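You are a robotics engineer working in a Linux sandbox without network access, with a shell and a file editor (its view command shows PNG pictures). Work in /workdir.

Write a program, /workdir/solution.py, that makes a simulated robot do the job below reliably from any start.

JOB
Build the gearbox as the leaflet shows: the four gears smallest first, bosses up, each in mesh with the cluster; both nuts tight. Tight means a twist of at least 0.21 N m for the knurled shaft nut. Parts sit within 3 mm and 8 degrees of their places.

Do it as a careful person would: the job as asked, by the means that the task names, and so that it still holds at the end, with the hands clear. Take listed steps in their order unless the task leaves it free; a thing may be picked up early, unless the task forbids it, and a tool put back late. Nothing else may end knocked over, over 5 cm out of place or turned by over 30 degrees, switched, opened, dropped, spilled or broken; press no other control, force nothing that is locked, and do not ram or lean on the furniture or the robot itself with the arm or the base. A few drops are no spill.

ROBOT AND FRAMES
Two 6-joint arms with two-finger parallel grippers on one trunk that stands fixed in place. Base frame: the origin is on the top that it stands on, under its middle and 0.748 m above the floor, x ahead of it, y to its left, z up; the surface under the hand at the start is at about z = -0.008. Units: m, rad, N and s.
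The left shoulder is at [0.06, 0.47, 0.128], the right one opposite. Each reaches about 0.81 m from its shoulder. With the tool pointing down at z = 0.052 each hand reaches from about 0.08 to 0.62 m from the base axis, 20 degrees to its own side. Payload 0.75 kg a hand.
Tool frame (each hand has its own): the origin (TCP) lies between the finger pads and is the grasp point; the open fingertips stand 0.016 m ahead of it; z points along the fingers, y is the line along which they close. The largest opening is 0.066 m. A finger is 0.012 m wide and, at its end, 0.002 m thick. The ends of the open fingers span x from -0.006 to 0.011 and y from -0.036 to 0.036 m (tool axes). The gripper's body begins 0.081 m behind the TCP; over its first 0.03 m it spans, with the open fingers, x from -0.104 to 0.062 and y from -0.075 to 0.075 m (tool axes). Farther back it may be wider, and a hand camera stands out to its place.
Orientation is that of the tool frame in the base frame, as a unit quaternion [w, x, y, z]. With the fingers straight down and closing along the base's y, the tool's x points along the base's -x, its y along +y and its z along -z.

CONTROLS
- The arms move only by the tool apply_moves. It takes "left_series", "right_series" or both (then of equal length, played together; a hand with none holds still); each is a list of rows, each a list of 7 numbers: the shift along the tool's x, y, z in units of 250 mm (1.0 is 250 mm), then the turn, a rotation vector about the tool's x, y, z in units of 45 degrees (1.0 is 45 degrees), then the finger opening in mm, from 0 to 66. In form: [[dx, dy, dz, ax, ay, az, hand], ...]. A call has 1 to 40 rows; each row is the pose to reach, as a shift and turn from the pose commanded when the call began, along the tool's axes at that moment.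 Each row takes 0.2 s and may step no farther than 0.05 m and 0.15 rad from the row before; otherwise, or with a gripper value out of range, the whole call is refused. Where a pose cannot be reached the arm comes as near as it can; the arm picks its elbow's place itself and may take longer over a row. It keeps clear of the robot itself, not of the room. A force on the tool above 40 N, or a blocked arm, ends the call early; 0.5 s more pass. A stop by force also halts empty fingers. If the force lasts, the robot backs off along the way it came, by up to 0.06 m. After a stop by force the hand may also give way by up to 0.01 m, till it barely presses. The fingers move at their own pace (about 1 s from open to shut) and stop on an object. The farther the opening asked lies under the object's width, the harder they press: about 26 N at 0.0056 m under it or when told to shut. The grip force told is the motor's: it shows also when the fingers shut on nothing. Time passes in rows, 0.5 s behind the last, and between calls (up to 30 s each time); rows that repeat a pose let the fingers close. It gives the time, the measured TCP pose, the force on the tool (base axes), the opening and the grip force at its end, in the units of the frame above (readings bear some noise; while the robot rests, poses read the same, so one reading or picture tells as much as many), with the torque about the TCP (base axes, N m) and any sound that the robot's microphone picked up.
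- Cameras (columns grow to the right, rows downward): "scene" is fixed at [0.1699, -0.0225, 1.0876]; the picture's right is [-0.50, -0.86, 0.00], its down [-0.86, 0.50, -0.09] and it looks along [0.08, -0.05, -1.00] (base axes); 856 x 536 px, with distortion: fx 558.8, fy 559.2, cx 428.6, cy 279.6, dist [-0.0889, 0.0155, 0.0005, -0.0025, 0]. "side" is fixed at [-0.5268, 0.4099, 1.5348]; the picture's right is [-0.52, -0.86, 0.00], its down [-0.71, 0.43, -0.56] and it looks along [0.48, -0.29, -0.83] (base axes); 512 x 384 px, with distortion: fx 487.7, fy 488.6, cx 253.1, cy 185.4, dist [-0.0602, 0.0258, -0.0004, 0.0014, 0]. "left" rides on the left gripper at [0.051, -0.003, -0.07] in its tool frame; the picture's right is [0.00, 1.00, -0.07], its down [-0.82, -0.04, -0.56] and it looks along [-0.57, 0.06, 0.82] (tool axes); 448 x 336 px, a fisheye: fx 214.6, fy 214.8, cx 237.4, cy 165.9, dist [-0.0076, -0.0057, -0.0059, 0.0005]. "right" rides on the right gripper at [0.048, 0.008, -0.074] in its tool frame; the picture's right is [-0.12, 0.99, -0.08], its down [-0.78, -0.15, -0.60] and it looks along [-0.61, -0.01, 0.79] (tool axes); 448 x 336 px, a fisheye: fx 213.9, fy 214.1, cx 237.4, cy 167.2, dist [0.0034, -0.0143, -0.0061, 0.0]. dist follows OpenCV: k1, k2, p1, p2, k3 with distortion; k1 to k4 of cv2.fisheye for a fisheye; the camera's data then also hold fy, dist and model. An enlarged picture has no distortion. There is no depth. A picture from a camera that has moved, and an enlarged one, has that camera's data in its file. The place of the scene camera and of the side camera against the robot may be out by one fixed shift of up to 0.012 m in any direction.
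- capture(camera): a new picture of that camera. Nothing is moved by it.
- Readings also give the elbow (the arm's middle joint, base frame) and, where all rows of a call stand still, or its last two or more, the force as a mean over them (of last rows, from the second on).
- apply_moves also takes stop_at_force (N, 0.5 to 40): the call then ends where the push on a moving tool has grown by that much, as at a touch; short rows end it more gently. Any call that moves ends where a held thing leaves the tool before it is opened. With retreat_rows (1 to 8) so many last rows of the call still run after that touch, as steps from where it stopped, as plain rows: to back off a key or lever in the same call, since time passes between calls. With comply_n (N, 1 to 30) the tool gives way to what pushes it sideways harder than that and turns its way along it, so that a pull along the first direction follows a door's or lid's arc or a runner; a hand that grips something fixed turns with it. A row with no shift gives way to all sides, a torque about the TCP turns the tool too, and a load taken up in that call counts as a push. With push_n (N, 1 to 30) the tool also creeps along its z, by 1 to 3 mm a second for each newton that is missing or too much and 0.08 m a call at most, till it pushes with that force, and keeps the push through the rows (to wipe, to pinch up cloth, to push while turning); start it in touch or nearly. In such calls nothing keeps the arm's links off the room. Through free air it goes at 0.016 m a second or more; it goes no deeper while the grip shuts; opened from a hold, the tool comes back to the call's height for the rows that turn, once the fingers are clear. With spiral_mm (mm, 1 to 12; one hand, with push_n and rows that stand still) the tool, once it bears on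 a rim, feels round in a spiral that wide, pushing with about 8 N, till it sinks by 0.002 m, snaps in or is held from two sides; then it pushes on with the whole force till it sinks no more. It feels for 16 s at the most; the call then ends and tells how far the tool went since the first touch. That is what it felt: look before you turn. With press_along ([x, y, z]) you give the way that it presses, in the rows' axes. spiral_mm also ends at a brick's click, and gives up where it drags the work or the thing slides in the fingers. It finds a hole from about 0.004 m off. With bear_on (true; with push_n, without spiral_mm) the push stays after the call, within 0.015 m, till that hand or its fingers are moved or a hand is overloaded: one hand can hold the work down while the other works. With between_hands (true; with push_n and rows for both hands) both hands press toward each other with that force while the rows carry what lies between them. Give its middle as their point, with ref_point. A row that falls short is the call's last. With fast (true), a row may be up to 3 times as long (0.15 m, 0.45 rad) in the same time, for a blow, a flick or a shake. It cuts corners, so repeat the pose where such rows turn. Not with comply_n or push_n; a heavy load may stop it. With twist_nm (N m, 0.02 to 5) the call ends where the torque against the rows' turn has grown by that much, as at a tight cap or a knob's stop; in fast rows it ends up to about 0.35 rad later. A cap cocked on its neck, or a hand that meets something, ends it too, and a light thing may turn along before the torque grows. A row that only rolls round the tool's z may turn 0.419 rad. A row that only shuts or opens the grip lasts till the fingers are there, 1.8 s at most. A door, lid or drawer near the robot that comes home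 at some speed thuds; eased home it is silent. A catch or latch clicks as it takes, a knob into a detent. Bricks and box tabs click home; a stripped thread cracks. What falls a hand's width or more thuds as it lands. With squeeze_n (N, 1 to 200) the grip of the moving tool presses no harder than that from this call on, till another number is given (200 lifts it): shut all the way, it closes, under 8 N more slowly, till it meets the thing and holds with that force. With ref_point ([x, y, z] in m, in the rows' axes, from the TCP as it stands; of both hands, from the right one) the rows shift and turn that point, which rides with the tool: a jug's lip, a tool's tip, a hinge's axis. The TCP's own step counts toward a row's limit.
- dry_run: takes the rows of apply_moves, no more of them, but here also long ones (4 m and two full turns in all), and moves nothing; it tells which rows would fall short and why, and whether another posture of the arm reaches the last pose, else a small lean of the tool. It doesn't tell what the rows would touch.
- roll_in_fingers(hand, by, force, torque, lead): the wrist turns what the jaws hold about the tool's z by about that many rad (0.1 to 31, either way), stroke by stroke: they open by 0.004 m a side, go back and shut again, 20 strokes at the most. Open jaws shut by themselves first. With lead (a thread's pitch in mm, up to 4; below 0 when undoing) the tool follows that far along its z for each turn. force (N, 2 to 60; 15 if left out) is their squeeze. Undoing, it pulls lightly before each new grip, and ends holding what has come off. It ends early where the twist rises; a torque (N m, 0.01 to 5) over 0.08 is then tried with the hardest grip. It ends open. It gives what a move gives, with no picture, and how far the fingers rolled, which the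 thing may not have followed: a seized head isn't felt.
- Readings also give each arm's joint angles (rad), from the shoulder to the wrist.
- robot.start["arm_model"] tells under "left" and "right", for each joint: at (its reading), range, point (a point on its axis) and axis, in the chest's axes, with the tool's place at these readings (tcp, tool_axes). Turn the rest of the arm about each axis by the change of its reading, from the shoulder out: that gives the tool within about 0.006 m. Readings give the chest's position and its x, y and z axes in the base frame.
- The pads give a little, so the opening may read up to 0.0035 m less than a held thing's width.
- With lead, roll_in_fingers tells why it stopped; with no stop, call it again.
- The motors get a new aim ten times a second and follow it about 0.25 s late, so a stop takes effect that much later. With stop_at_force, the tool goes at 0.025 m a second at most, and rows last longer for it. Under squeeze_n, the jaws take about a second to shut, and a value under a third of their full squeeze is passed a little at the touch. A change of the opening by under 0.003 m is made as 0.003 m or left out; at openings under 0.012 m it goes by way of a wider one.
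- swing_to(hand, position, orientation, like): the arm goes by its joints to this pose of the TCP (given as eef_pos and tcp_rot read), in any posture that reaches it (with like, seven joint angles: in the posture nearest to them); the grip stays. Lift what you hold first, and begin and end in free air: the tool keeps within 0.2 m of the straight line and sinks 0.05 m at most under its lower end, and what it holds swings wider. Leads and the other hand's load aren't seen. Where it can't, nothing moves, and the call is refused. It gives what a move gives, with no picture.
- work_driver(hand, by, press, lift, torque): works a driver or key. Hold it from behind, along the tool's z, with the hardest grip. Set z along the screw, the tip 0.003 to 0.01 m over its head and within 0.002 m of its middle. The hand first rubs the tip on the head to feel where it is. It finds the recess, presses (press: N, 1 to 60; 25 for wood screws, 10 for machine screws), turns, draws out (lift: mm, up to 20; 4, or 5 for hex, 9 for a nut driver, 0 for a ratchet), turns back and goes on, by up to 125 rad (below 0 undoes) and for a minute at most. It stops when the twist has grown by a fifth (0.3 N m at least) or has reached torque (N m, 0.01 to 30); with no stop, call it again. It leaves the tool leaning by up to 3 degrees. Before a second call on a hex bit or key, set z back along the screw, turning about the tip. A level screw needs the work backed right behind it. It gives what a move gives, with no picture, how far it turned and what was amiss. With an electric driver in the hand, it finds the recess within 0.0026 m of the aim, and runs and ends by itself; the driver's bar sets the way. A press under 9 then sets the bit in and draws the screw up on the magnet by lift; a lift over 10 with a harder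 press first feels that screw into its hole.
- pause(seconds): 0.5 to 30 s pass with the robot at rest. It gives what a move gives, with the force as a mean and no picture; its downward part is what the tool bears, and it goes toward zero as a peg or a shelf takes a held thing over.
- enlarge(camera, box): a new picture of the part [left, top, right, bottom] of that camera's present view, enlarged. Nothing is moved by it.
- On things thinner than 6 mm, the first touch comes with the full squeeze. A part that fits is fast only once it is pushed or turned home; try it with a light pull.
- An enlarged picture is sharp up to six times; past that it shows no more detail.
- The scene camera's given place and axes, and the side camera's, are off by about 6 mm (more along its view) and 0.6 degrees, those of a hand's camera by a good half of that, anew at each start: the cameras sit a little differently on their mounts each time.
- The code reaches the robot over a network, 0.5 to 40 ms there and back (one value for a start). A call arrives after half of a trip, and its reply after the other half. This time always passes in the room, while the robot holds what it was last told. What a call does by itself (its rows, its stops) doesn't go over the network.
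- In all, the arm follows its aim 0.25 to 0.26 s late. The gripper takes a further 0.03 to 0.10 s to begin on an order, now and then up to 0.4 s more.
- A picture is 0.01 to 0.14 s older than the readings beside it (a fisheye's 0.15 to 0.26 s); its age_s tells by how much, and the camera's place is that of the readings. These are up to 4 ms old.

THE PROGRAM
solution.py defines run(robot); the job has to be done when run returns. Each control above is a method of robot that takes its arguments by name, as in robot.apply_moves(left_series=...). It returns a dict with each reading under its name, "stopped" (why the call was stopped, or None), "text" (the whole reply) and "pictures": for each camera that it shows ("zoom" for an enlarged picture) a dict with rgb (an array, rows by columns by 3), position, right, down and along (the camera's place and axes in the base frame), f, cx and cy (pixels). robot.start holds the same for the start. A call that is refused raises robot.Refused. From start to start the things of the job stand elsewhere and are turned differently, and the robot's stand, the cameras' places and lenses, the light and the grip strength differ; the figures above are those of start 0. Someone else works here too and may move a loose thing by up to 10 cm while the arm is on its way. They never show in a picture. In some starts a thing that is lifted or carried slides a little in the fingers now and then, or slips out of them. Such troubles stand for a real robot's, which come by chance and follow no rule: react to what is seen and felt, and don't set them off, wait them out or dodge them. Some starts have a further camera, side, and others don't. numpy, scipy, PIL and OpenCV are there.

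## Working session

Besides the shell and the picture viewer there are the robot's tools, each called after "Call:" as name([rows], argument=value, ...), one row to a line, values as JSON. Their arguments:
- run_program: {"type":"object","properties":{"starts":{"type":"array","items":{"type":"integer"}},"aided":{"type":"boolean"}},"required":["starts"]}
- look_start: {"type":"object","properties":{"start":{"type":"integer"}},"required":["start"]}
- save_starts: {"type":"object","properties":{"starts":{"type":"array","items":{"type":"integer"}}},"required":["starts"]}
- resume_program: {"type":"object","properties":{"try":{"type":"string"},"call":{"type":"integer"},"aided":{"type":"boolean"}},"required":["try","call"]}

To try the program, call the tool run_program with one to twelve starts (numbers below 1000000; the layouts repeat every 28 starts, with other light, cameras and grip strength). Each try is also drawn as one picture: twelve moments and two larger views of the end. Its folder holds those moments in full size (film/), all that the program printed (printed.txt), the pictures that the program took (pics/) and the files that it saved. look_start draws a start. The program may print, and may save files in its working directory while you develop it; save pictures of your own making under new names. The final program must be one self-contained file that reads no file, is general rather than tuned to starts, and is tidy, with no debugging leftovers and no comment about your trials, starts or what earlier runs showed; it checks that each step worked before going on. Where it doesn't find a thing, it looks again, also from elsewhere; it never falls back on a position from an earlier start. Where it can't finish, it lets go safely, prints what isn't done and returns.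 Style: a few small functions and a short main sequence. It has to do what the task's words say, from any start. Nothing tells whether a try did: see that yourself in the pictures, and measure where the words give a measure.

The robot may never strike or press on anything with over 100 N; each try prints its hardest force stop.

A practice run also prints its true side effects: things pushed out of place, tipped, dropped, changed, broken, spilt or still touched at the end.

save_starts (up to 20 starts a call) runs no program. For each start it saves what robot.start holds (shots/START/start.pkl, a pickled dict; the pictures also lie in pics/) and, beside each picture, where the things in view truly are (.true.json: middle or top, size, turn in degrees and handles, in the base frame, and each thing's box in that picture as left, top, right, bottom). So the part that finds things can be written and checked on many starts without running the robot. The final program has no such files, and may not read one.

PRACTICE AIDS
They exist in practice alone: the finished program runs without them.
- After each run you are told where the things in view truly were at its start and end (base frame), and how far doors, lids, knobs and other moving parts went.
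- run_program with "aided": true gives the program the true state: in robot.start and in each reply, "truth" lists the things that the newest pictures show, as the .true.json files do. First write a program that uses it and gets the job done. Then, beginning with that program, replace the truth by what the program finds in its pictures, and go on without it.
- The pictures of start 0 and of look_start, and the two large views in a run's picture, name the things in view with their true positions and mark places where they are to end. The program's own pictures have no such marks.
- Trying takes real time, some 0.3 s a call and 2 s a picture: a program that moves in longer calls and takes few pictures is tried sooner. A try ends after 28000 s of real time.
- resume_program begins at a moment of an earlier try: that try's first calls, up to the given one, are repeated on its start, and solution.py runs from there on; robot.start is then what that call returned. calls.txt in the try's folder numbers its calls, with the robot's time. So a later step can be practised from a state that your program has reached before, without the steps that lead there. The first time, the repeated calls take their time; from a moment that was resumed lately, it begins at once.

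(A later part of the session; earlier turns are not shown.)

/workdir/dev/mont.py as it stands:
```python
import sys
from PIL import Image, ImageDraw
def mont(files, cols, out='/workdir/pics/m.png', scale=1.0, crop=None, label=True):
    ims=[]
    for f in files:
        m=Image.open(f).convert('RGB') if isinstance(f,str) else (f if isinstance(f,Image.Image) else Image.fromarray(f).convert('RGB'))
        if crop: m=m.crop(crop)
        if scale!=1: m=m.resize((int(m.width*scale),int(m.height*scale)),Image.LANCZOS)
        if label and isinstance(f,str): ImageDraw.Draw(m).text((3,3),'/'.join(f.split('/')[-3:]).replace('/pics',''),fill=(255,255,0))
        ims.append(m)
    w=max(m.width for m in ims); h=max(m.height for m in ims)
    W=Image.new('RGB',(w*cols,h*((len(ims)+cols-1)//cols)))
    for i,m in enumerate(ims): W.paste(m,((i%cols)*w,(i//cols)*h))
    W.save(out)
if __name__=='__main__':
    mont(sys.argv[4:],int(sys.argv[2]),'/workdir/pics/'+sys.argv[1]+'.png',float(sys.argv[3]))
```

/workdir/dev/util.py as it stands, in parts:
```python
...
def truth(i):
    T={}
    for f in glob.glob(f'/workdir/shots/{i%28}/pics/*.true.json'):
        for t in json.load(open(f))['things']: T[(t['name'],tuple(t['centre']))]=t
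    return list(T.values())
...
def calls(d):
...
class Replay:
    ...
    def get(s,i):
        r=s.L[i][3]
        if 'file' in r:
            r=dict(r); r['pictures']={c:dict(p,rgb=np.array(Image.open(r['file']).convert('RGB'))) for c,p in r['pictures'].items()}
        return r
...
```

View /workdir/runs/011_start0/film.png

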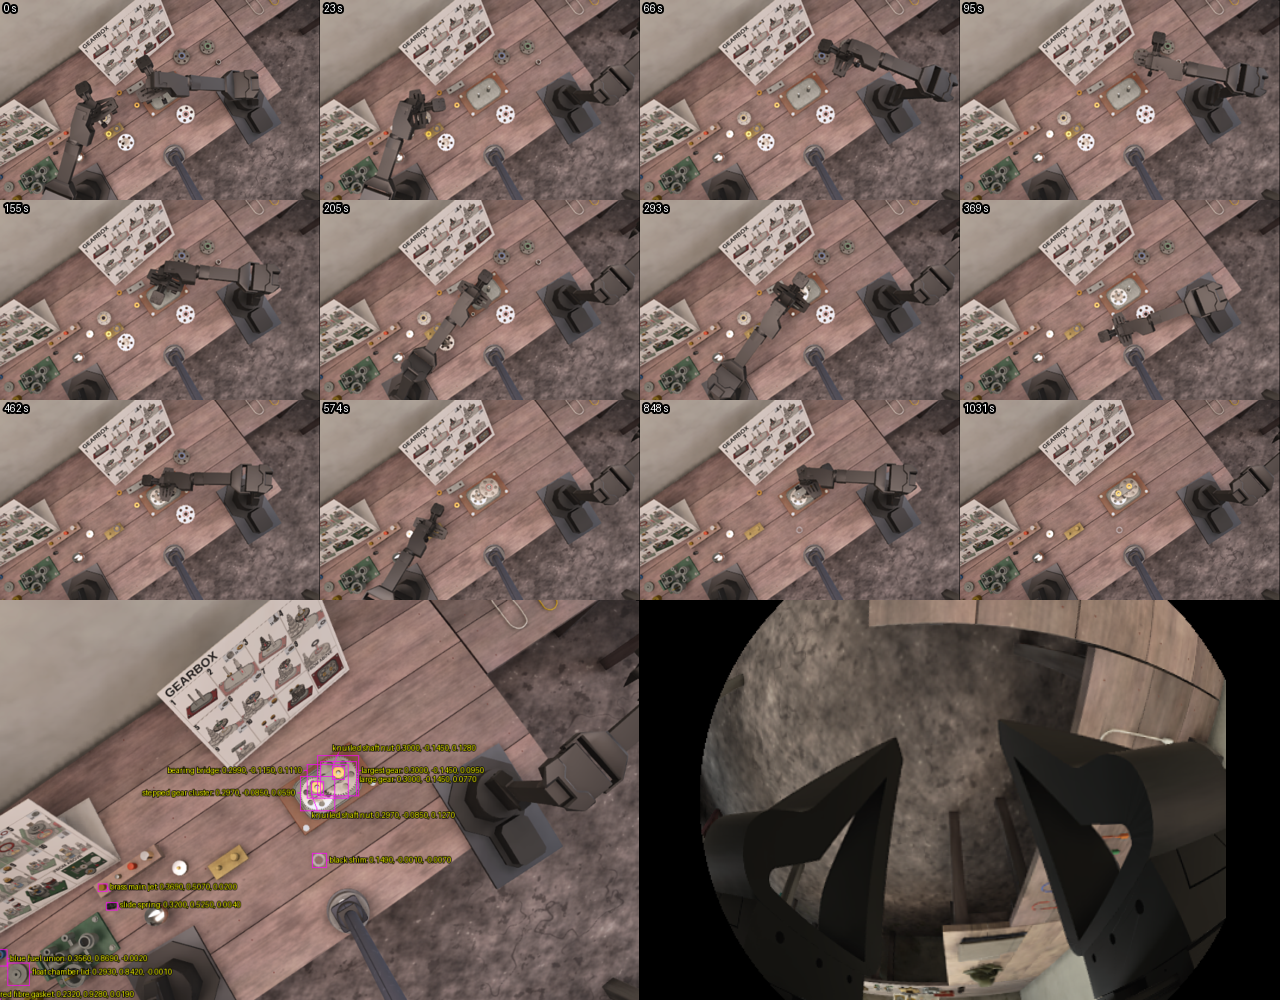

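```bash
cd /workdir/runs; for s in 2 3; do echo "#### $s"; grep -v -e "apply_moves {'stops so far" -e settle -e 'spot ' -e 'at grip' 011_start$s/log.txt | cut -c1-170; done
```

```text
#### 2
[ 55] calibration [ 0.7  1.  15.3  3.8  0.8  1.2  0.8  1.4  1.1  1.1  1.4  2.1  2.3] [442, 335, 209, 420, 531, 340, 443, 794, 651, 514, 732, 763, 537] -0.0084511931087129
[ 55] calibration [1.1 0.7 5.1 2.9 0.9 1.4 1.  1.1 1.1 0.9 1.4 2.9 3.7 1.9] [454, 377, 279, 418, 563, 369, 425, 833, 644, 548, 657, 882, 525, 560] -0.008761002073580373
[ 55] calibration [1.1 1.1 2.  2.6 0.9 1.1 1.  1.2 1.2 0.8 1.4 2.9 4.2 1.8] [453, 389, 313, 423, 563, 356, 416, 835, 637, 543, 665, 872, 514, 551] -0.008529737837388082
[ 55] plate 0.69145226 [272.1 -15.2  -8.5] 93.47356934390788 0.0009336919134389022
[ 61] thickness 1.1458616 0.528873
[ 61] plate [271.6 -14.2  -9.1] [-0.2  0.2 -1.  -0.  -0.   1.7] 1.002466159015167
[ 61] ===== bronze washer 153.2
[ 61] plan bronze washer 10 (5 5) left [ 10.  -54.3 -65.3] None
[ 65]   inspect 0.71 [ 0.6  1.2 -0.1] 
[ 72]   held 0.62 w 24.6/26.1 [-0.6  0.4  0.4 -0.2 -3.8  0. ] 
[ 74]   held 0.57 w 24.6/26.1 [ 1.1  0.7 -4.4 -0.4 -3.8  0.1] 
[ 75]   plate [ 1.3 -0.4 -0.7 -0.9 -4.5 -1.2] 
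[ 77]   sink 100 0 [ 1.   0.2 97.5  2.4  1.1 -2.4] [ 0.8  0.7  2.3 -0.1 -2.8  1.6]
[ 78]   sink 80 0 [ 1.3  0.6 80.3  3.3 -3.4  5.6] [ 0.4  1.   2.6  2.6 -3.6 -1.8]
[ 79]   sink 60 0 [ 1.1  0.7 58.7  4.9  1.4  4.1] [-0.1  0.8  2.8  3.3 -4.5 -3.6]
[ 80]   sink 39 0 [ 1.3  1.4 36.9  4.5  1.1  4.9] [-0.4  0.7  2.7  3.2 -4.1 -3.4]
[ 81]   sink 27 0 [ 1.2  1.2 25.9  2.6 -2.2  5.6] [ 0.2  1.   2.2  2.4 -3.2 -3.3]
[ 84]   inspect 0.53 [ 2.7 -0.6  0. ] 
[ 84] ===== spacer collar 201.8
[ 84] plan spacer collar 15 (7 8) right [20.  56.7 63.5] None
[ 87]   inspect 0.73 [-1.6  1.  -0.1] 
[ 92]   held 0.52 w 24.1/25.2 [-0.4  0.7  2.7  0.5  0.7 -0. ] 
[ 94]   held 0.49 w 24.1/25.2 [ 2.5  0.4  0.6  0.3 -1.2  0.1] 
[ 95]   plate [ 0.5  0.3 -0.1  2.6 -1.4 -1.5] 
[ 98]   sink 100 0 [ 1.3 -1.1 98.8  0.8 -1.6  1.5] [ 0.1  0.9  2.2 -1.  -2.6  1.4]
[ 99]   sink 80 0 [ 1.2  0.3 78.2  0.5 -2.6  6.4] [ 1.2  0.9  1.7 -2.4 -1.2  4.5]
[100]   sink 58 0 [ 0.7  0.4 57.1 -0.4 -2.8  6.2] [ 0.9  1.1  1.5 -1.9 -2.   4. ]
[101]   sink 37 0 [ 0.6  0.6 34.7 -1.   2.1  5.5] [ 0.5  0.9  1.9 -1.3 -3.3  3.1]
[102]   sink 21 0 [ 0.8  0.7 18.3 -0.9 -0.6  4.9] [-0.5  1.   1.6 -1.1 -2.   2.5]
[105]   inspect 0.41 [-0.   1.9  0. ] 
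[105] ===== gear cluster 236.9
[105] plan gear cluster 3 (0 3) left [  0.  -82.3 -65.3] None
[108]   inspect 0.79 [1.9 0.8 0. ] 
[113]   held 0.62 w 16.0/16.3 [-0.1  0.7  1.6  0.1 -0.7 -1.9] 
[115]   held 0.65 w 16.0/16.3 [-0.5  0.5  2.  -0.  -0.6 -2. ] 
[116]   plate [ 1.1 -0.7 -0.6 -2.4 -3.   0.2] 
[129]   sink 98 0 [ 0.9  0.9 92.9 -3.4  6.1 -4. ] [ 0.2 -1.9  3.7 -1.1 -4.9  1.9]
[130]   sink 78 0 [  4.    1.3  92.3   1.4 -30.5  -5.3] [ 1.6  0.   6.6 -0.5 -8.4  3.9]
[131]   sink 72 0 [  6.1   1.1  90.7   2.  -47.5  -3.9] [ 1.4  2.8  5.2  1.1 -3.1  3.1]
[132]   sink 71 2 [ 0.5  0.7 65.5 -3.3  8.  -5.2] [ 0.  -0.8  3.3 -0.8 -4.6  4.3]
[133]   sink 46 0 [ 0.1  0.8 39.   1.6  9.6 -4.7] [ 1.2 -1.9  2.7 -0.3 -3.7  3.1]
[134]   sink 19 0 [-0.1  0.9 18.5  1.7  4.1 -2.7] [ 1.2 -1.2  3.2  1.4 -6.7  2.3]
[135]   sink 0 0 [ 0.6  0.9  4.4  1.7 -5.3 -2.8] [ 1.2  0.5  2.8  1.7 -6.6  2.3]
[136]   sink 0 0 [ 0.8  0.7  2.9  1.6 -5.6 -3.1] [ 1.1  1.5  2.3  1.6 -4.7  2.3]
[139]   inspect 0.62 [ 2.7 -2.4  0. ] 
[139] ===== smallest gear 291.9
[139] plan smallest gear 10 (2 8) right [ 0.  81.4 63.5] None
[142]   inspect 0.80 [-2.1  1.2  0.1] 
[147]   held 0.54 w 34.7/34.7 [ 0.2  0.8  2.   0.7 -0.5  3.1] 
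[149]   held 0.42 w 34.7/34.7 [ 1.1  0.5 -3.3 -0.2 -5.6 -0.5] 
[150]   plate [ 0.4 -0.1 -1.3 -0.1 -1.2 -2.1] 
[160]   sink 87 0 [-1.1  0.9 84.9  0.8  5.4 -1.8] [-1.4  0.5  1.4  0.2 -4.  -2.2]
[161]   sink 67 0 [-0.6  0.8 66.7 -1.  -0.6 -1.2] [-1.6  1.3  1.2 -0.1 -2.9 -2.3]
[162]   sink 47 0 [-1.2  0.9 46.8 -0.9  4.1 -1.1] [-1.7  1.2  1.8  0.5 -5.9 -2.3]
[163]   sink 27 0 [-0.9  0.8 27.2 -1.1  4.6 -2.4] [-1.7  1.2  2.2  1.1 -6.7 -2.8]
[164]   sink 7 0 [-0.9  0.8  7.2 -1.  -0.2 -1.5] [-1.6  1.4  0.8  1.3 -3.1 -2.5]
[165]   sink 1 0 [-1.1  0.8  4.6 -1.  -1.8 -1.5] [-1.6  1.9  1.1  1.3 -5.8 -2.5]
[166]   sink 1 2 [ 0.3  1.   3.9  1.9 -3.4 -6.7] [ 0.7  0.9  2.  -2.1 -5.4 -3.7]
[169]   inspect 0.43 [0.6 2.  0. ] 
[169] ===== small gear 340.1
[169] plan small gear 27 (6 21) left [ 10.  -26.2  -7.4] None
[172]   inspect 0.78 [0.6 0.7 0. ] 
[177]   held 0.57 w 34.9/34.7 [-0.1  0.5  1.8 -0.2 -0.6 -4. ] 
[179]   held 0.53 w 34.9/34.7 [-0.1  0.6 -2.7  0.2 -0.2 -2.8] 
[180]   plate [ 1.4 -0.5  0.3 -1.  -2.1 -1. ] 
[188]   sink 70 0 [ 0.3  0.3 68.6  0.7 -0.5  3.5] [-0.4 -1.1  1.9  0.7 -3.2  0.1]
[189]   sink 50 0 [ 0.   0.4 47.4  2.1  0.8  2.8] [-0.1 -1.1  1.4  1.  -2.4  0.2]
[190]   sink 27 0 [ 0.1 -0.  26.2 -2.6 -1.3  0.4] [ 0.  -0.3  0.9  0.3 -1.1  1. ]
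[191]   sink 6 0 [ 0.6  0.1 11.6 -8.9 -4.9 -4.6] [ 0.5  2.   0.9 -0.9 -2.5  3.6]
[192]   sink 0 0 [  0.6  -0.1   7.6 -12.9  -8.5  -2.9] [ 1.1  2.4  0.3 -0.4 -1.6  2.3]
[193]   sink 0 0 [ 0.6  0.   7.6 -8.9 -6.7 -1.6] [ 1.1  2.2 -0.1  1.  -4.7  2.3]
[194]   sink 0 2 [  1.7  -0.    7.  -11.3 -10.   -5.9] [ 1.1  1.8  0.6  0.3 -1.4  3.9]
[195]   sink 0 2 [  3.4  -0.    7.   -8.2 -13.  -14.4] [ 2.   1.6  1.7  1.5 -2.4  7.9]
[196]   sink 0 2 [  3.3   1.    6.5 -11.8 -13.9  -5.3] [ 2.2  2.  -0.5  1.6  1.3  3.9]
[197]   sink 0 2 [  3.7   0.2   6.1 -11.2 -13.4  -2.7] [ 2.2  1.7  0.9  1.6 -0.3  3.1]
[200]   inspect 0.39 [2.5 0.4 0. ] 
[200] ===== large gear 402.3
[200] plan large gear 2 (2 0) right [ 0.  39.2 63.5] None
[203]   inspect 0.70 [-1.   0.7 -0.1] 
[208]   held 0.52 w 34.9/34.7 [ 1.1  0.5 -0.5  0.  -0.9 -3.5] 
[210]   held 0.46 w 34.9/34.7 [ 0.5  0.6  0.2  0.2 -0.5 -3.4] 
[211]   plate [ 0.1 -0.1 -0.8  0.3 -0.6  0.1] 
[218]   sink 54 0 [ 1.4 -0.3 53.  -2.4 -6.9 -2.1] [-0.1 -0.7  1.9  0.4 -1.1 -2.1]
[219]   sink 34 0 [  1.    0.7  38.1   0.8 -15.8   0.1] [-0.7  1.6  1.4  0.7 -1.3 -1.3]
[220]   sink 18 0 [ 0.2  0.5 19.5  0.7 -4.1  0.9] [-1.2  1.4  1.8 -0.1 -3.7 -0.8]
[221]   sink 0 0 [  0.4   0.4   8.    1.3 -10.4   0.3] [-1.1  2.1  2.6 -1.2 -7.5 -0.3]
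[222]   sink 0 0 [  0.9   0.5   7.3   1.4 -14.1  -0.5] [-1.1  2.2  2.  -1.6 -4.9 -0.2]
[223]   sink 0 2 [  3.1   0.5   6.7   3.  -21.3 -12.8] [ 1.1  1.4  2.3 -1.7 -1.8 -5.6]
[224]   sink 0 2 [  3.6   0.4   5.9   0.7 -20.1 -20.2] [ 0.9  1.1  2.8 -0.4 -2.2 -9.2]
[225]   sink 0 2 [  3.6   0.5   5.9   6.9 -19.  -20.7] [ 1.8  1.1  3.1 -3.5 -2.9 -7.6]
[226]   sink 0 2 [  4.8   0.2   1.3  -1.9 -16.7  -7.6] [ 0.6  0.4  3.3 -0.2 -0.1 -4.8]
[229]   inspect 0.53 [0.3 0.  0.2] 
[229] ===== largest gear 460.6
[229] plan largest gear 2 (2 0) right [ 0.  25.8 63.5] None
[231]   inspect 0.74 [-0.9  0.5 -0.2] 
[236]   held 0.53 w 35.1/34.7 [ 1.6  0.5  0.9  0.1 -2.4 -3.6] 
[237]    .. apply_moves {'stopped': 'stopped in row 4 (right hand): the held thing left the tool; the commanded pose is now the measured one', 'stopped in row 4 (right ha
[237] SETBACK the right arm stopped: stopped in row 4 (right hand): the held thing left the tool; the commanded pose is now the measured one
[247] plan largest gear 2 (2 0) right [ 0.  25.8 63.5] None
[249]   inspect 0.73 [-1.   0.1 -0.2] 
[254]   held 0.54 w 35.0/34.7 [ 1.   0.5  1.5 -0.2 -1.2 -3.4] 
[256]   held 0.48 w 35.0/34.7 [ 0.7  0.6  1.8  0.1 -0.9 -3.4] 
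[257]   plate [ 0.3  0.1 -0.2 -0.3 -1.1 -0.8] 
[270]   sink 37 0 [-1.2 -0.6 33.9 -0.9  2.   0.5] [-0.1  0.9  0.3 -0.6 -1.2  1.5]
[271]   sink 17 0 [-1.1  0.3 16.8 -5.3 -6.4  0.4] [-0.7  1.7 -0.3  2.   0.3 -0.5]
[272]   sink 0 0 [ -1.1   0.3   6.9  -1.6 -11.2   0.1] [-1.4  2.4  0.9  1.7 -4.7 -1.6]
[273]   sink 0 0 [ -1.    0.2   6.8  -1.6 -15.7   0.1] [-1.4  2.6 -0.3  1.6 -1.9 -1.6]
[274]   sink 0 2 [  0.3   0.3   2.5  -1.  -11.4  -6.3] [ 0.6  1.1  0.7  0.5 -0.8 -4. ]
[277]   inspect 0.59 [0.4 0.4 0.4] 
[277] ===== black shim 517.8
[277] plan black shim 8 (5 3) left [ 10.  -46.7 -67.4] None
[280]   inspect 0.73 [1.  1.1 0. ] 
[285]   held 0.72 w 32.3/33.6 [-0.3  0.5 -0.3  0.2 -3.3 -0. ] 
[287]   held 0.67 w 32.3/33.6 [-0.1  0.5  0.2  0.5  0.3 -0. ] 
[288]   plate [ 1.8  0.1 -0.   0.5 -3.  -0.8] 
[296]   sink 20 0 [-0.4  1.2 18.9  4.7 -6.  -3. ] [ 1.2  0.4 -0.4  1.   1.6  2.4]
[297]   sink 0 0 [ -0.3   1.3   4.    3.  -13.1  -1.7] [ 1.5  2.1 -0.1  2.   0.3  2.2]
[298]   sink 0 0 [ -0.3   1.3   4.    3.  -13.6  -1.7] [ 1.5  2.1 -2.2  2.   2.6  2.2]
[299]   sink 0 2 [  1.2   2.7   3.8  -0.9 -16.6   2.8] [ 2.6  1.   0.7 -1.6  1.1  2.1]
[300]   sink 0 2 [  0.8   3.    3.8   1.9 -13.3  -2.6] [ 2.7  0.9  1.2 -0.8 -0.8  4.1]
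[301]   sink 0 2 [  1.8   2.3   4.1  -0.2 -17.2  -2.7] [ 2.6  0.9  1.5 -1.7  0.4  4.1]
[302]   sink 0 2 [  1.9   3.5   4.2  -0.2 -22.7  -2.2] [ 3.3  1.2  0.1 -1.9  4.1  4.9]
[305]   inspect 0.32 [ 5.3 -2.5 -0. ] 
[305] ===== bridge 573.9
[305] plan bridge 3 (2 1) right [  0.  103.4  93.6] None
[308]   inspect 0.68 [-1.2 -0.8 -0.1] 
[317]   held 0.63 w 29.0/29.9 [ 2.   0.2 -1.4  0.2 -0.1 -0.2] 
[319]   held 0.60 w 29.0/29.9 [ 1.2  0.5 -0.4 -0.1  0.1  0. ] 
[320]   plate [ 0.3 -0.2 -0.2 -0.2 -0.8  0.4] 
[331]   sink 17 0 [-0.8  0.4 15.  -2.2  3.2  3.8] [-0.6 -0.6  0.8  0.9 -2.2  1.8]
[332]   sink 0 0 [ 0.3  0.3  4.  -5.9 -8.5 -0.6] [-1.5  1.3  1.5  1.5 -3.   0.1]
[333]   sink 0 0 [ 0.3  0.2  3.7 -5.8 -8.3 -0.7] [-1.4  1.8  1.4  1.5 -2.7 -1.9]
[334]   sink 0 2 [ 0.4  0.1  3.6 -6.2 -8.3  1.4] [-0.4  1.   1.5  1.6 -2.7 -0.2]
[335]   sink 0 2 [  0.5   0.1   3.4  -1.5 -10.5   0.4] [ 0.4  1.   1.5 -0.5 -2.6  0.6]
[336]   sink 0 2 [ 0.4  0.1  3.4 -9.  -8.  -1.2] [-0.7  1.1  1.2  0.7 -1.8 -1.8]
[337]   sink 0 2 [ 0.4  0.1  3.3 -3.6 -4.1 -0.9] [-0.3  0.7  2.6  1.5 -5.4 -1. ]
[340]   inspect 0.53 [0.8 0.4 0.2] 
[340] ===== first nut 638.2
[340] plan first nut 0 (0 0) right [ 0.  36.9 63.5] None
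[342]   inspect 0.66 [-0.9  0.5 -0.1] 
[347]   held 0.44 w 24.8/25.8 [ 1.2  0.3 -0.5 -0.1 -0.2  0.1] 
[349]   held 0.61 w 24.8/25.8 [ 0.4  0.5  1.3 -0.2 -0.6  0.1] 
[350]   plate [ 0.2 -0.1 -0.8  0.8 -1.6 -2.2] 
[359]   sink 10 0 [-1.   0.4 11.3 -4.2 -7.8 -2.8] [-1.   1.4  0.1  1.9 -0.7 -3.4]
[360]    .. roll_in_fingers {'stopped': 'the force on the tool changed by as much as was asked; the commanded pose is now the measured one', 'fingers rolled': 2.635, 'str
[360]   roll [   -0.2    -0.5    54.3   -27.5    16.8 -1736.2] {'stopped': 'the force on the tool changed by as much as was asked; the commanded pose is now the measured 
[363]   inspect 0.47 [ 3.5 -2.2  0. ] 
[363] ===== second nut 711.1
[363] plan second nut 0 (0 0) right [ 0.   8.8 66.6] None
[365]   inspect 0.64 [ 0.1  0.4 -0. ] 
[373]   held 0.55 w 23.4/25.8 [ 2.3  0.5  0.8 -0.4 -1.7 -0.2] 
[375]   held 0.60 w 23.4/25.8 [ 1.3  0.7  2.  -0.  -0.5 -0. ] 
[376]   plate [ 0.3 -0.3 -0.6 -0.2 -2.4  0.4] 
[381]   sink 10 0 [  1.7  -1.3  15.3  -2.2 -17.   -3.6] [ 1.5  0.3  2.8 -0.1 -2.3  0.1]
[382]    .. roll_in_fingers {'stopped': 'the grip shut on nothing', 'heard': 'thud', 'fingers rolled': 2.618, 'strokes': 2}
[382]   roll [   -3.     -4.     16.2    -3.3   -10.  -3013.7] {'stopped': 'the grip shut on nothing', 'clock': 759.7, 'heard': 'thud', 'fingers rolled': 2.618, 'strokes'
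[385]   inspect 0.29 [1.4 1.9 0. ] 
#### 3
[ 55] calibration [1.3 0.9 0.6 1.7 1.8 1.9 1.  0.9 5.3 2.4 4.4 1.5 0.9 4. ] [657, 680, 427, 686, 660, 484, 637, 633, 454, 452, 268, 728, 388, 252] -0.002058303342946364
[ 55] calibration [1.4 1.  1.  1.6 1.9 1.4 0.9 2.2 3.  3.2 2.7 1.2 0.8 4.1] [698, 688, 435, 706, 691, 473, 618, 645, 467, 455, 477, 740, 389, 439] -0.0013926441567987482
[ 55] calibration [1.4 1.1 1.  1.6 1.8 1.3 0.9 1.8 3.2 3.1 3.2 1.3 0.9 3.8] [695, 682, 428, 694, 683, 475, 610, 647, 477, 448, 476, 745, 389, 442] -0.0013834796264013665
[ 55] plate 0.5159826 [273.8 -60.1  -1.4] 83.48877720763275 0.000937746138179491
[ 61] thickness 1.2106776 0.46060067
[ 61] plate [273.7 -59.5  -2.1] [ 0.2  0.7 -0.8 -0.  -0.   0.7] 1.0049091287956289
[ 61] ===== bronze washer 153.4
[ 61] plan bronze washer 10 (6 5) left [ 10.  -68.3 -66.6] None
[ 65]   inspect 0.72 [ 0.5 -0.1 -0. ] 
[ 70]   held 0.64 w 24.8/26.3 [ 2.2  1.  -0.5  0.4 -1.6 -0.2] 
[ 72]   held 0.63 w 24.8/26.3 [ 2.2  1.  -0.4  0.5 -1.6 -0.2] 
[ 73]   plate [ 0.4 -0.3 -0.3 -3.2 -1.9 -1.4] 
[ 80]   sink 101 0 [ 0.5  0.  92.4  2.9  2.4  1.6] [-0.4 -0.2 -0.3  0.3  3.5 -2. ]
[ 81]   sink 81 0 [  1.4   0.2  82.5   3.  -12.    2.1] [-1.3  0.4  1.4  2.4 -0.  -2.4]
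[ 82]   sink 62 0 [ 1.4  0.1 62.4  3.1 -9.   1.3] [-1.4  1.3  1.3  2.4  0.2 -2.2]
[ 83]   sink 42 0 [  1.4   0.1  41.8   2.3 -14.7  -1.4] [-1.2  1.6 -0.4  1.9  4.7 -0.9]
[ 84]   sink 27 0 [ 1.4  0.1 26.   1.  -8.6 -2.1] [-1.   1.2  1.1  1.3  0.8 -0.2]
[ 87]   inspect 0.50 [ 1.2 -1.5  0. ] 
[ 87] ===== spacer collar 205.1
[ 87] plan spacer collar 37 (4 0) left [  0.   -5.6 -80.1] [153. -65.]
[ 89]   inspect 0.74 [-0.6  0.  -0. ] 
[ 94]   held 0.53 w 24.1/25.3 [ 0.4  1.1  0.   1.1 -0.7 -0.7] 
[ 96]   held 0.55 w 24.1/25.3 [ 2.   1.1 -1.4  0.2 -4.3 -0. ] 
[ 98]   down [-0.2  0.5  1.3  3.1 -2.  -2. ]
[100] plan spacer collar 8 (3 5) right [10.  77.  61.2] None
[103]   inspect 0.87 [-0.8 -0.7 -0.1] 
[108]   held 0.73 w 24.1/25.3 [ 0.4  0.7 -0.1 -0.2  0.8  0.1] 
[110]   held 0.65 w 24.1/25.3 [ 0.5  0.7 -0.2 -0.1  0.7  0. ] 
[111]   plate [-0.1 -0.5 -0.4  0.7 -1.  -3.4] 
[114]   sink 101 0 [-0.4  0.9 99.  -0.8  3.6  4. ] [-0.8  1.   1.8  1.2 -4.4 -0.4]
[115]   sink 81 0 [-0.4  0.3 79.   2.5 -1.4  1.4] [-0.8  1.2  0.9 -0.3 -1.6  1.7]
[116]   sink 59 0 [-0.6 -0.6 57.5 -1.4  0.3  2.4] [-0.1  1.2  1.1 -0.6 -2.7  2.2]
[117]   sink 38 0 [-0.8 -0.4 35.6 -4.1  1.6 -1.9] [-0.   1.2  0.9  2.3 -2.7 -1.4]
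[118]   sink 21 0 [-1.2 -0.5 18.3 -2.1  3.7  3.2] [-0.6  1.2  0.9  1.8 -3.2  0.1]
[121]   inspect 0.41 [-0.7 -1.2 -0. ] 
[121] ===== gear cluster 263.2
[121] plan gear cluster 14 (7 7) left [ 20.  -61.  -66.6] None
[124]   inspect 0.72 [ 0.1  0.7 -0.1] 
[129]   held 0.70 w 16.3/16.4 [ 0.1  0.5 -0.6 -0.2 -0.9  3.1] 
[131]   held 0.66 w 16.3/16.4 [-0.   0.7 -0.6 -0.1 -1.   3. ] 
[132]   plate [ 0.4 -0.5 -0.2 -1.4 -1.8 -1.7] 
[145]   sink 98 0 [ 2.7  0.2 94.3 -0.2  0.2 -1.4] [ 1.3 -1.6  3.7 -1.4 -2.9  1.9]
[146]   sink 78 0 [  6.1   0.5  90.6  -0.  -34.9   2.9] [ 1.2 -0.1  4.7 -0.6 -1.3 -0. ]
[147]   sink 71 0 [  4.4  -0.1  70.4   0.9 -13.6  -6. ] [ 1.   0.8  2.7 -0.6  1.3  1.6]
[148]   sink 50 0 [  5.9   0.1  66.1   1.1 -32.1  -1.8] [ 0.9  2.1  5.8 -0.8 -6.2  1.7]
[149]   sink 46 0 [  6.3  -0.1  66.   -1.4 -37.8   0.8] [ 1.   2.5  6.3 -0.9 -7.6  0.9]
[150]   sink 46 2 [ 2.9  0.1 48.9 -1.2 -9.2 -6. ] [ 1.6  0.3  3.8 -2.6 -4.2  4.5]
[151]   sink 29 0 [ 2.7 -0.  31.2  0.1 -6.7 -5.4] [ 1.2  1.   3.8 -1.9 -4.9  3.7]
[152]   sink 11 0 [ 2.5  0.3 12.   1.5 -6.5 -2.7] [ 1.   1.   2.9 -0.8 -2.9  2.2]
[153]   sink 0 0 [ 2.3  0.3  2.3  1.5 -2.9 -2.8] [ 1.   1.   4.1 -0.3 -7.   2.2]
[156]   inspect 0.54 [ 1.9 -0.8  0. ] 
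[156] ===== smallest gear 318.2
[156] plan smallest gear 16 (7 9) right [ 0.  71.9 61.2] None
[159]   inspect 0.81 [-1.1 -0.9  0. ] 
[164]   held 0.54 w 34.8/34.9 [-0.5  0.8  1.5  0.3 -0.1  4.6] 
[166]   held 0.47 w 34.8/34.9 [ 2.8  1.7 -1.9  0.1 -6.  -4.4] 
[167]   plate [ 0.1 -0.2 -0.1 -0.4 -0.2 -1.3] 
[170]   sink 88 0 [-0.9 -0.3 84.6 -3.   1.5 -6.5] [ 0.5  1.1  0.4  1.2 -1.  -1.9]
[171]   sink 68 0 [ 0.6  0.9 67.6 -0.  -6.5 -2.7] [-0.3  1.4  1.4  0.8 -1.4 -2.8]
[172]   sink 48 0 [ 0.6  1.  46.5  2.3 -5.7 -4.5] [-1.2  1.3  1.1 -0.6 -0.5 -2.8]
[173]   sink 26 0 [ 0.7  0.8 25.4  2.1 -6.8 -4.9] [-1.2  1.3  0.8 -2.1  0.1 -2.8]
[174]   sink 5 0 [ 0.7  0.4  5.2  1.7 -8.4 -5.8] [-0.9  1.5  0.7 -2.   0.  -2.9]
[175]   sink 1 0 [ 0.6  0.4  4.2  1.7 -9.4 -5.8] [-0.7  1.9  1.3 -2.  -3.1 -2.9]
[176]   sink 1 2 [ 1.3  0.5  3.2 -0.7 -8.3 -6.5] [ 0.6  1.   1.8 -1.  -3.2 -4.1]
[179]   inspect 0.43 [ 0.1  1.9 -0. ] 
[179] ===== small gear 360.2
[179] plan small gear 3 (2 1) right [ 0.   8.5 61.2] None
[181]   inspect 0.61 [1.  0.5 0.1] 
[191]   held 0.48 w 34.8/34.9 [ 2.4  2.3 -1.   1.5 -4.1  0.3] 
[193]   held 0.42 w 34.8/34.9 [-0.1  0.7  2.9 -0.1 -2.3  3.4] 
[194]   plate [-0.1 -0.3 -0.5 -0.1 -0.2 -1.9] 
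[196]   sink 71 0 [-0.   0.7 66.3  0.3  7.7 -1.5] [-0.9  0.5  1.8  0.8 -3.3 -2.1]
[197]   sink 51 0 [-0.3 -0.1 46.9  0.3  7.  -3.4] [-0.9  0.7  1.7  0.4 -3.5 -2.1]
[198]   sink 27 0 [-1.  -0.2 20.5  2.2  6.8  3. ] [-0.2  0.6  0.4 -0.6 -0.   1. ]
[199]   sink 0 0 [-0.3 -0.5  6.1  2.4 -7.3 -1.2] [ 1.3  2.1  1.7 -2.  -6.5  1.8]
[200]   sink 0 0 [-0.3 -0.6  6.1  2.3 -8.9 -1.4] [ 1.8  2.2  1.6 -2.  -6.2  1.8]
[201]   sink 0 2 [  1.3  -0.5   6.    1.4 -14.5  -9.7] [ 1.7  1.5  1.8 -1.7 -4.1 -3.8]
[202]   sink 0 2 [  3.2  -0.7   6.2   3.7 -19.4 -21.8] [ 2.3  1.4  2.5 -2.8 -3.  -7.4]
[203]   sink 0 2 [  4.2  -0.7   6.3   5.1 -24.1 -30.2] [  2.6   1.4   2.5  -3.5  -1.2 -10.2]
[204]   sink 0 2 [ 16.8  -0.9   6.8   5.3 -67.  -16.4] [ 2.6  0.8  5.3 -3.5 12.9 -4.6]
[207]   inspect 0.43 [0.1 1.8 0.1] 
[207] ===== large gear 410.4
[207] plan large gear 2 (2 0) right [ 0.  91.7 61.2] None
[209]   inspect 0.69 [ 0.5 -1.8 -0.2] 
[214]   held 0.49 w 35.2/34.9 [-0.5  0.6 -0.1 -0.2 -0.7  4.4] 
[216]   held 0.41 w 35.2/34.9 [-0.4  0.1 -2.6 -0.3  7.7 -2. ] 
[217]   plate [ 0.  -0.3 -0.5  0.2 -0.2 -1.4] 
[230]   sink 54 0 [ -0.6   0.2  56.   -2.3 -11.2  -3. ] [-1.6  1.4  0.5  2.3 -0.9 -3.3]
[231]   sink 34 0 [ 0.1 -0.3 32.1 -1.5 -5.3 -4.7] [-1.2  1.3  0.5  2.   0.4 -3.4]
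[232]   sink 12 0 [  1.6  -0.4  11.9   1.5 -12.6  -3.3] [-0.5  1.4  0.8  0.4  1.9 -1.5]
[233]   sink 0 0 [  1.7  -1.2   5.1  -2.  -16.9  -3.9] [ 0.8  2.   1.7  0.7 -2.1 -2.4]
[234]   sink 0 0 [  1.7  -1.2   5.   -2.8 -16.9  -3.2] [ 1.4  2.   1.7  2.4 -2.1 -2.4]
[235]   sink 0 2 [  2.2  -1.    3.8  -0.9 -15.3 -10.6] [-0.1  1.2  1.9  2.  -1.6 -5.2]
[236]   sink 0 2 [ 2.3 -0.7  2.8  0.1 -9.1 -5.4] [-0.6  0.8  2.8  1.2 -4.2 -2.8]
[239]   inspect 0.42 [0.1 2.4 0.1] 
[239] ===== largest gear 454.7
[239] plan largest gear 29 (20 9) left [ 20.   68.6 -84.3] None
[242]   inspect 0.81 [-1.3 -0.4  0. ] 
[247]   held 0.56 w 34.8/34.9 [-0.5  0.6  1.4  0.   0.1 -2.6] 
[249]   held 0.51 w 34.8/34.9 [-0.8  0.6  1.4 -0.   0.3 -2.6] 
[250]   plate [ 0.4 -0.4 -0.1 -0.1 -1.9  0.3] 
[263]   sink 37 0 [ 0.3 -0.4 31.7 -5.7  7.5  2.7] [ 0.6 -0.6  3.   0.2 -5.1 -2.5]
[264]   sink 17 0 [ 0.3 -0.4 12.2 -2.5  3.8  4.6] [ 0.3 -1.4  1.7  1.  -2.1 -3.5]
[265]   sink 0 0 [  0.7   0.2   8.1   2.3 -14.6   1.4] [ 0.1  0.3  2.   0.4 -3.8 -1.6]
[266]   sink 0 0 [  0.7   0.2   7.9   3.9 -15.8   2.9] [ 0.4  2.1  1.5 -0.3 -2.3 -2.4]
[267]    .. apply_moves {'stopped': 'stopped in row 18 (left hand): the force on the tool passed its limit at 40 N (the readings are from after the stop); the commanded p
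[267] SETBACK the left arm stopped: stopped in row 18 (left hand): the force on the tool passed its limit at 40 N (the readings are from after the stop); the commanded po
[278] ===== black shim 509.7
[278] plan black shim 17 (8 9) left [ 20.  -45.  -99.3] None
[279]    .. apply_moves {'heard': 'thud', 'stops so far': '1, the hardest at 40 N'}
[280]   inspect 0.77 [-0.2  0.1  0. ] 
[285]   held 0.68 w 32.6/33.8 [ 2.8  1.1  0.1  0.1 -1.3 -0. ] 
[287]   held 0.69 w 32.6/33.8 [ 2.8  1.1  0.3  0.1 -0.3 -0. ] 
[288]   plate [ 0.4 -0.2  1.8  0.6  3.2 -0. ] 
[293]   sink 20 0 [ 1.2 -0.7 21.4  5.  -9.4  3. ] [-1.8  0.5  0.6  1.1  1.4 -2.8]
[294]   sink 0 0 [  2.   -1.6   4.    1.7 -15.1  -0.9] [-1.6  1.7  0.9 -1.9  0.2 -0.9]
[295]   sink 0 0 [  1.7  -1.1   3.7   5.8 -12.6  -1.8] [-1.8  1.7  0.9 -1.9  2.1 -0.6]
[296]   sink 0 2 [  2.8   0.2  -0.1  11.3 -11.4  -4.2] [-1.1 -0.3  1.2  0.4  3.4  0.3]
[299]   inspect 0.28 [ 1.1  3.7 -0. ] 
[299] ===== bridge 542.8
[299] plan bridge 2 (1 1) right [ 0.  98.9 83.6] None
[303]   inspect 0.69 [ 0.  -2.8 -0.2] 
[316]   held 0.64 w 29.2/30.0 [ 1.3  0.7 -1.   0.  -0.  -0. ] 
[318]   held 0.58 w 29.2/30.0 [ 1.   0.7 -0.7  0.1 -0.2 -0.3] 
[319]   plate [-0.2 -0.1 -0.1  0.1  0.1 -0.7] 
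[322]   sink 17 0 [ 0.5 -0.  13.2 -2.2  0.8  3.7] [-0.3  0.8  1.   0.3  0.1 -0.3]
[323]   sink 0 0 [  0.7  -0.2   8.9  -9.2 -17.5   1.6] [-1.4  2.4  2.3  2.  -4.7  0.9]
[324]   sink 0 0 [  0.8  -0.3   8.9 -10.1 -19.7   1.6] [-1.4  2.5  1.9  2.  -3.3  0.8]
[325]   sink 0 2 [  0.8  -0.3   8.7  -8.7 -13.7   1.1] [-0.3  1.5  3.1  2.3 -6.5 -0.3]
[326]   sink 0 2 [  0.9  -0.3   8.5 -11.4 -16.3   0.2] [-0.5  1.6  2.4  3.  -4.5 -1.1]
[327]   sink 0 2 [  0.8  -0.3   8.1  -4.8 -12.2   1.9] [ 0.2  1.3  3.4  1.  -7.5  0.9]
[328]   sink 0 2 [  0.8  -0.4   7.9  -7.6 -14.8   1. ] [ 0.   1.5  2.7  1.7 -5.3  0.1]
[331]   inspect 0.31 [-1.4  0.5 -0. ] 
[331] ===== first nut 606.5
[331] plan first nut 4 (4 0) right [  0.  150.3  61.2] None
[333]   inspect 0.71 [-0.1 -1.3 -0.1] 
[338]   held 0.55 w 24.8/25.9 [ 1.9  0.9  0.8  0.  -3.7  0. ] 
[340]   held 0.63 w 24.8/25.9 [-0.1  0.7  2.6 -0.1  0.3 -0.1] 
[341]   plate [ 0.2 -0.2 -0.5  0.5 -1.6 -3. ] 
[343]   sink 10 0 [-0.6  0.2  9.9  0.2  5.9  2.3] [-0.8  1.   2.7  0.9 -7.4 -0.2]
[344]    .. roll_in_fingers {'stops so far': '1, the hardest at 40 N', 'fingers rolled': 2.67, 'strokes': 5}
[344]   roll [   -8.     -3.8    -1.9   -22.     16.2 -3069.3] {'stopped': None, 'clock': 695.6, 'stops so far': '1, the hardest at 40 N', 'fingers rolled': 2.67, 'stroke
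[345]    .. roll_in_fingers {'stopped': 'the arm has no room for the strokes', 'stops so far': '1, the hardest at 40 N', 'fingers rolled': 0.052, 'strokes': 3}
[345]   roll [   -9.1    -1.9     2.    -38.2    34.9 -3025.6] {'stopped': 'the arm has no room for the strokes', 'clock': 749.6, 'stops so far': '1, the hardest at 40 N'
[348]   inspect 0.26 [-0.4 -3.6  0. ] 
[348] ===== second nut 752.0
[348] plan second nut 0 (0 0) right [ 0.  19.4 63.7] None
[350]   inspect 0.67 [-0.1  0.1  0. ] 
[355]   held 0.53 w 23.3/25.9 [ 0.8  0.8  0.4  0.1 -0.3 -0. ] 
[357]   held 0.64 w 23.3/25.9 [ 0.4  0.7  1.7 -0.1 -1.   0.1] 
[358]   plate [ 0.1 -0.6 -0.8 -1.6 -2.3  1.1] 
[367]   sink 10 0 [ -0.    0.2  10.4  -1.  -13.1  -4.2] [ 0.1  0.4 -0.5 -0.5  2.8 -2.4]
[368]    .. roll_in_fingers {'stopped': 'the grip shut on nothing', 'stops so far': '1, the hardest at 40 N', 'fingers rolled': 1.92, 'strokes': 3}
[368]   roll [    7.4    -1.5    21.2   -27.9     2.1 -3050.8] {'stopped': 'the grip shut on nothing', 'clock': 821.6, 'stops so far': '1, the hardest at 40 N', 'fingers 
[371]   inspect 0.33 [ 0.2 -4.4  0. ] 
```

```bash
cd /workdir/dev; python -c "
from util import *
for s in (0,2,3):
  for c in calls(f'/workdir/runs/011_start{s}'):
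    if c[1]=='roll_in_fingers':
        t=c[3]['text']; print(s,c[0],[l for l in t.split('\n') if not l.startswith(('left','chest'))], c[4])
for t in truth(0): 
    if 'gear' in t['name'] or 'nut' in t['name'] or 'bridge' in t['name'] or 'collar' in t['name'] or 'shim' in t['name']: print({k:v for k,v in t.items() if k!='box'})
"; cat /workdir/runs/011_start0/printed.txt | head -30
```

```text
0 406 ['clock: 793.0', 'right_eef_pos: [0.3017, -0.1429, 0.1288]', 'right_tcp_rot: [-0.004, 0.859, 0.511, -0.015]', 'right_force: [-0.3, 0.2, 4.9]', 'right_mean force: [-0.41, 0.65, 4.71]', 'right_ft_torque: [-0.24, 0.29, 0.0]', 'right_gripper_width: 0.0659', 'right_finger_force: 0.0', 'right_joint angles: [0.925, 0.215, 0.0, 1.625, 0.019, 1.326, 2.99]', 'right_elbow: [0.1339, -0.372, 0.4079]', 'stops so far: 3, the hardest at 60 N', 'fingers rolled: 3.264', 'strokes: 4'] 66.81433916091919
0 407 ['clock: 847.9', 'right_eef_pos: [0.301, -0.1414, 0.1222]', 'right_tcp_rot: [-0.015, 0.703, 0.71, -0.022]', 'right_force: [3.7, 6.4, 5.8]', 'right_mean force: [3.4, 5.62, 5.38]', 'right_ft_torque: [-0.36, 0.13, 0.02]', 'right_gripper_width: 0.032', 'right_finger_force: 15.0', 'right_joint angles: [0.92, 0.232, 0.0, 1.623, 0.037, 1.323, 2.47]', 'right_elbow: [0.1371, -0.3689, 0.406]', 'stops so far: 3, the hardest at 60 N', 'fingers rolled: 0.017', 'strokes: 1', 'stopped: the grip shut on nothing'] 52.65486025810242
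0 457 ['clock: 993.1', 'right_eef_pos: [0.2972, -0.0844, 0.147]', 'right_tcp_rot: [0.0, 0.714, 0.7, -0.009]', 'right_force: [5.5, 8.6, 5.3]', 'right_mean force: [4.76, 7.88, 4.02]', 'right_ft_torque: [-0.36, 0.2, 0.04]', 'right_gripper_width: 0.0624', 'right_finger_force: 0.0', 'right_joint angles: [1.018, 0.353, 0.0, 1.36, 0.003, 1.447, 2.608]', 'right_elbow: [0.144, -0.3339, 0.389]', 'stops so far: 3, the hardest at 60 N', 'fingers rolled: 5.393', 'strokes: 7'] 42.534656047821045
0 458 ['clock: 1022.1', 'right_eef_pos: [0.2974, -0.0835, 0.1471]', 'right_tcp_rot: [0.0, 0.853, 0.522, -0.008]', 'right_force: [3.4, 8.5, 4.9]', 'right_ft_torque: [-0.46, 0.05, -0.01]', 'right_gripper_width: 0.0269', 'right_finger_force: 14.6', 'right_joint angles: [1.018, 0.353, 0.0, 1.36, 0.007, 1.443, 3.06]', 'right_elbow: [0.144, -0.3339, 0.389]', 'stops so far: 3, the hardest at 60 N', 'fingers rolled: 0.593', 'strokes: 3', 'stopped: the arm has no room for the strokes'] 22.00797128677368
2 360 ['clock: 708.9', 'right_eef_pos: [0.2778, -0.0389, 0.1753]', 'right_tcp_rot: [0.009, 0.332, 0.943, 0.001]', 'right_force: [-6.5, -13.3, -8.2]', 'right_ft_torque: [0.24, -0.24, 0.02]', 'right_gripper_width: 0.0659', 'right_finger_force: 0.2', 'right_joint angles: [1.11, 0.442, 0.0, 1.124, -0.016, 1.571, 1.785]', 'right_elbow: [0.1408, -0.3069, 0.3741]', 'stopped: the force on the tool changed by as much as was asked; the commanded pose is now the measured one', 'fingers rolled: 2.635', 'strokes: 3'] 29.491579294204712
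2 382 ['clock: 759.7', 'right_eef_pos: [0.276, 0.0145, 0.137]', 'right_tcp_rot: [0.004, 0.813, 0.582, 0.022]', 'right_force: [-8.4, -18.1, -6.6]', 'right_mean force: [-8.28, -18.96, -7.11]', 'right_ft_torque: [0.35, -0.1, -0.03]', 'right_gripper_width: 0.0', 'right_finger_force: 20.9', 'right_joint angles: [1.162, 0.625, 0.0, 0.948, -0.028, 1.536, 3.061]', 'right_elbow: [0.149, -0.265, 0.3368]', 'heard: thud', 'fingers rolled: 2.618', 'strokes: 2', 'stopped: the grip shut on nothing'] 16.704737901687622
3 344 ['clock: 695.6', 'right_eef_pos: [0.2718, -0.102, 0.1247]', 'right_tcp_rot: [0.037, 0.834, 0.55, -0.008]', 'right_force: [-1.7, -0.5, 2.1]', 'right_mean force: [-1.0, -0.13, 3.02]', 'right_ft_torque: [-0.01, 0.02, 0.05]', 'right_gripper_width: 0.0659', 'right_finger_force: 0.0', 'right_joint angles: [1.075, 0.291, 0.0, 1.529, -0.058, 1.368, 3.065]', 'right_elbow: [0.128, -0.3441, 0.3981]', 'stops so far: 1, the hardest at 40 N', 'fingers rolled: 2.67', 'strokes: 5'] 62.56683802604675
3 345 ['clock: 749.6', 'right_eef_pos: [0.2699, -0.1021, 0.1285]', 'right_tcp_rot: [0.035, 0.823, 0.567, -0.016]', 'right_force: [-2.7, -1.6, 2.7]', 'right_ft_torque: [0.32, 0.13, 0.36]', 'right_gripper_width: 0.0329', 'right_finger_force: 13.2', 'right_joint angles: [1.073, 0.293, 0.0, 1.513, -0.047, 1.393, 3.018]', 'right_elbow: [0.1291, -0.343, 0.398]', 'stops so far: 1, the hardest at 40 N', 'fingers rolled: 0.052', 'strokes: 3', 'stopped: the arm has no room for the strokes'] 43.54566240310669
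3 368 ['clock: 821.6', 'right_eef_pos: [0.2825, -0.0311, 0.1479]', 'right_tcp_rot: [0.036, 0.821, 0.569, 0.003]', 'right_force: [4.4, 9.8, 4.9]', 'right_mean force: [2.41, 4.84, 2.75]', 'right_ft_torque: [-0.33, 0.06, -0.07]', 'right_gripper_width: 0.0', 'right_finger_force: 22.0', 'right_joint angles: [1.129, 0.51, 0.0, 1.107, -0.066, 1.555, 3.058]', 'right_elbow: [0.1449, -0.2912, 0.3611]', 'stops so far: 1, the hardest at 40 N', 'fingers rolled: 1.92', 'strokes: 3', 'stopped: the grip shut on nothing'] 36.38485097885132
{'name': 'spacer collar', 'centre': [0.297, -0.458, -0.001], 'size': [0.027, 0.027, 0.014], 'yaw': 79.0, 'tilt': 0, 'foot_top_z': [-0.008, 0.006]}
{'name': 'black shim', 'centre': [0.265, 0.179, 0.029], 'size': [0.036, 0.036, 0.003], 'yaw': -86.0, 'tilt': 0, 'foot_top_z': [0.028, 0.03]}
{'name': 'stepped gear cluster', 'centre': [0.183, 0.179, 0.034], 'size': [0.087, 0.087, 0.085], 'yaw': -127.0, 'tilt': 0, 'foot_top_z': [-0.008, 0.077], 'handles': [[0.183, 0.179, 0.069]]}
{'name': 'smallest gear', 'centre': [0.349, 0.215, 0.001], 'size': [0.077, 0.077, 0.018], 'yaw': 64.0, 'tilt': 0, 'foot_top_z': [-0.008, 0.01], 'handles': [[0.349, 0.215, 0.005]]}
{'name': 'small gear', 'centre': [0.4, -0.454, 0.001], 'size': [0.085, 0.085, 0.018], 'yaw': -138.0, 'tilt': 0, 'foot_top_z': [-0.008, 0.01], 'handles': [[0.4, -0.454, 0.005]]}
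{'name': 'large gear', 'centre': [0.425, -0.304, 0.001], 'size': [0.093, 0.093, 0.018], 'yaw': -61.0, 'tilt': 0, 'foot_top_z': [-0.008, 0.01], 'handles': [[0.425, -0.304, 0.005]]}
{'name': 'largest gear', 'centre': [0.149, -0.16, 0.001], 'size': [0.099, 0.099, 0.018], 'yaw': 20.0, 'tilt': 0, 'foot_top_z': [-0.008, 0.01], 'handles': [[0.149, -0.16, 0.005]]}
{'name': 'bearing bridge', 'centre': [0.405, -0.007, -0.002], 'size': [0.095, 0.032, 0.012], 'yaw': -89.0, 'tilt': 0, 'foot_top_z': [-0.008, 0.004]}
{'name': 'knurled shaft nut', 'centre': [0.423, 0.08, -0.001], 'size': [0.028, 0.028, 0.014], 'yaw': -26.0, 'tilt': 0, 'foot_top_z': [-0.008, 0.006]}
{'name': 'knurled shaft nut', 'centre': [0.319, 0.033, -0.001], 'size': [0.028, 0.028, 0.014], 'yaw': 31.0, 'tilt': 0, 'foot_top_z': [-0.008, 0.006]}
```

```bash
cd /workdir/dev; R=../runs/011_start0/ov; python mont.py a 4 0.55 $R/0075_held.jpg $R/0077_held.jpg $R/0195_held.jpg $R/0197_held.jpg $R/0218_held.jpg $R/0220_held.jpg $R/0281_held.jpg $R/0283_held.jpg $R/0397_held.jpg $R/0447_held.jpg $R/0133_held.jpg $R/0374_held.jpg; python -c "
from util import *
for c in calls('/workdir/runs/011_start0'):
    if 341<=c[0]<=346: print(c[0],c[1],[c[3].get('right_'+k) for k in ('eef_pos','gripper_width','finger_force','force')], c[3]['clock'])
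"
```

```text
341 apply_moves [[0.1491, 0.002, 0.0156], 0.0499, 0.1, [0.9, 2.9, -8.7]] 614.3
342 apply_moves [[0.1502, 0.0034, 0.0181], 0.0499, 0.0, [0.1, -0.2, -8.3]] 615.2
343 apply_moves [[0.1514, 0.0048, 0.0114], 0.0499, 0.1, [1.9, 3.0, 5.8]] 616.4
344 apply_moves [[0.1517, 0.0048, 0.0114], 0.0346, 25.8, [1.3, 2.4, 8.7]] 617.7
345 apply_moves [[0.1506, 0.0053, 0.0361], 0.0, 19.1, [2.4, 11.4, 2.2]] 619.2
346 apply_moves [[0.1198, -0.7417, 0.3169], 0.0, 19.1, [-2.3, 10.4, -11.5]] 627.4
```

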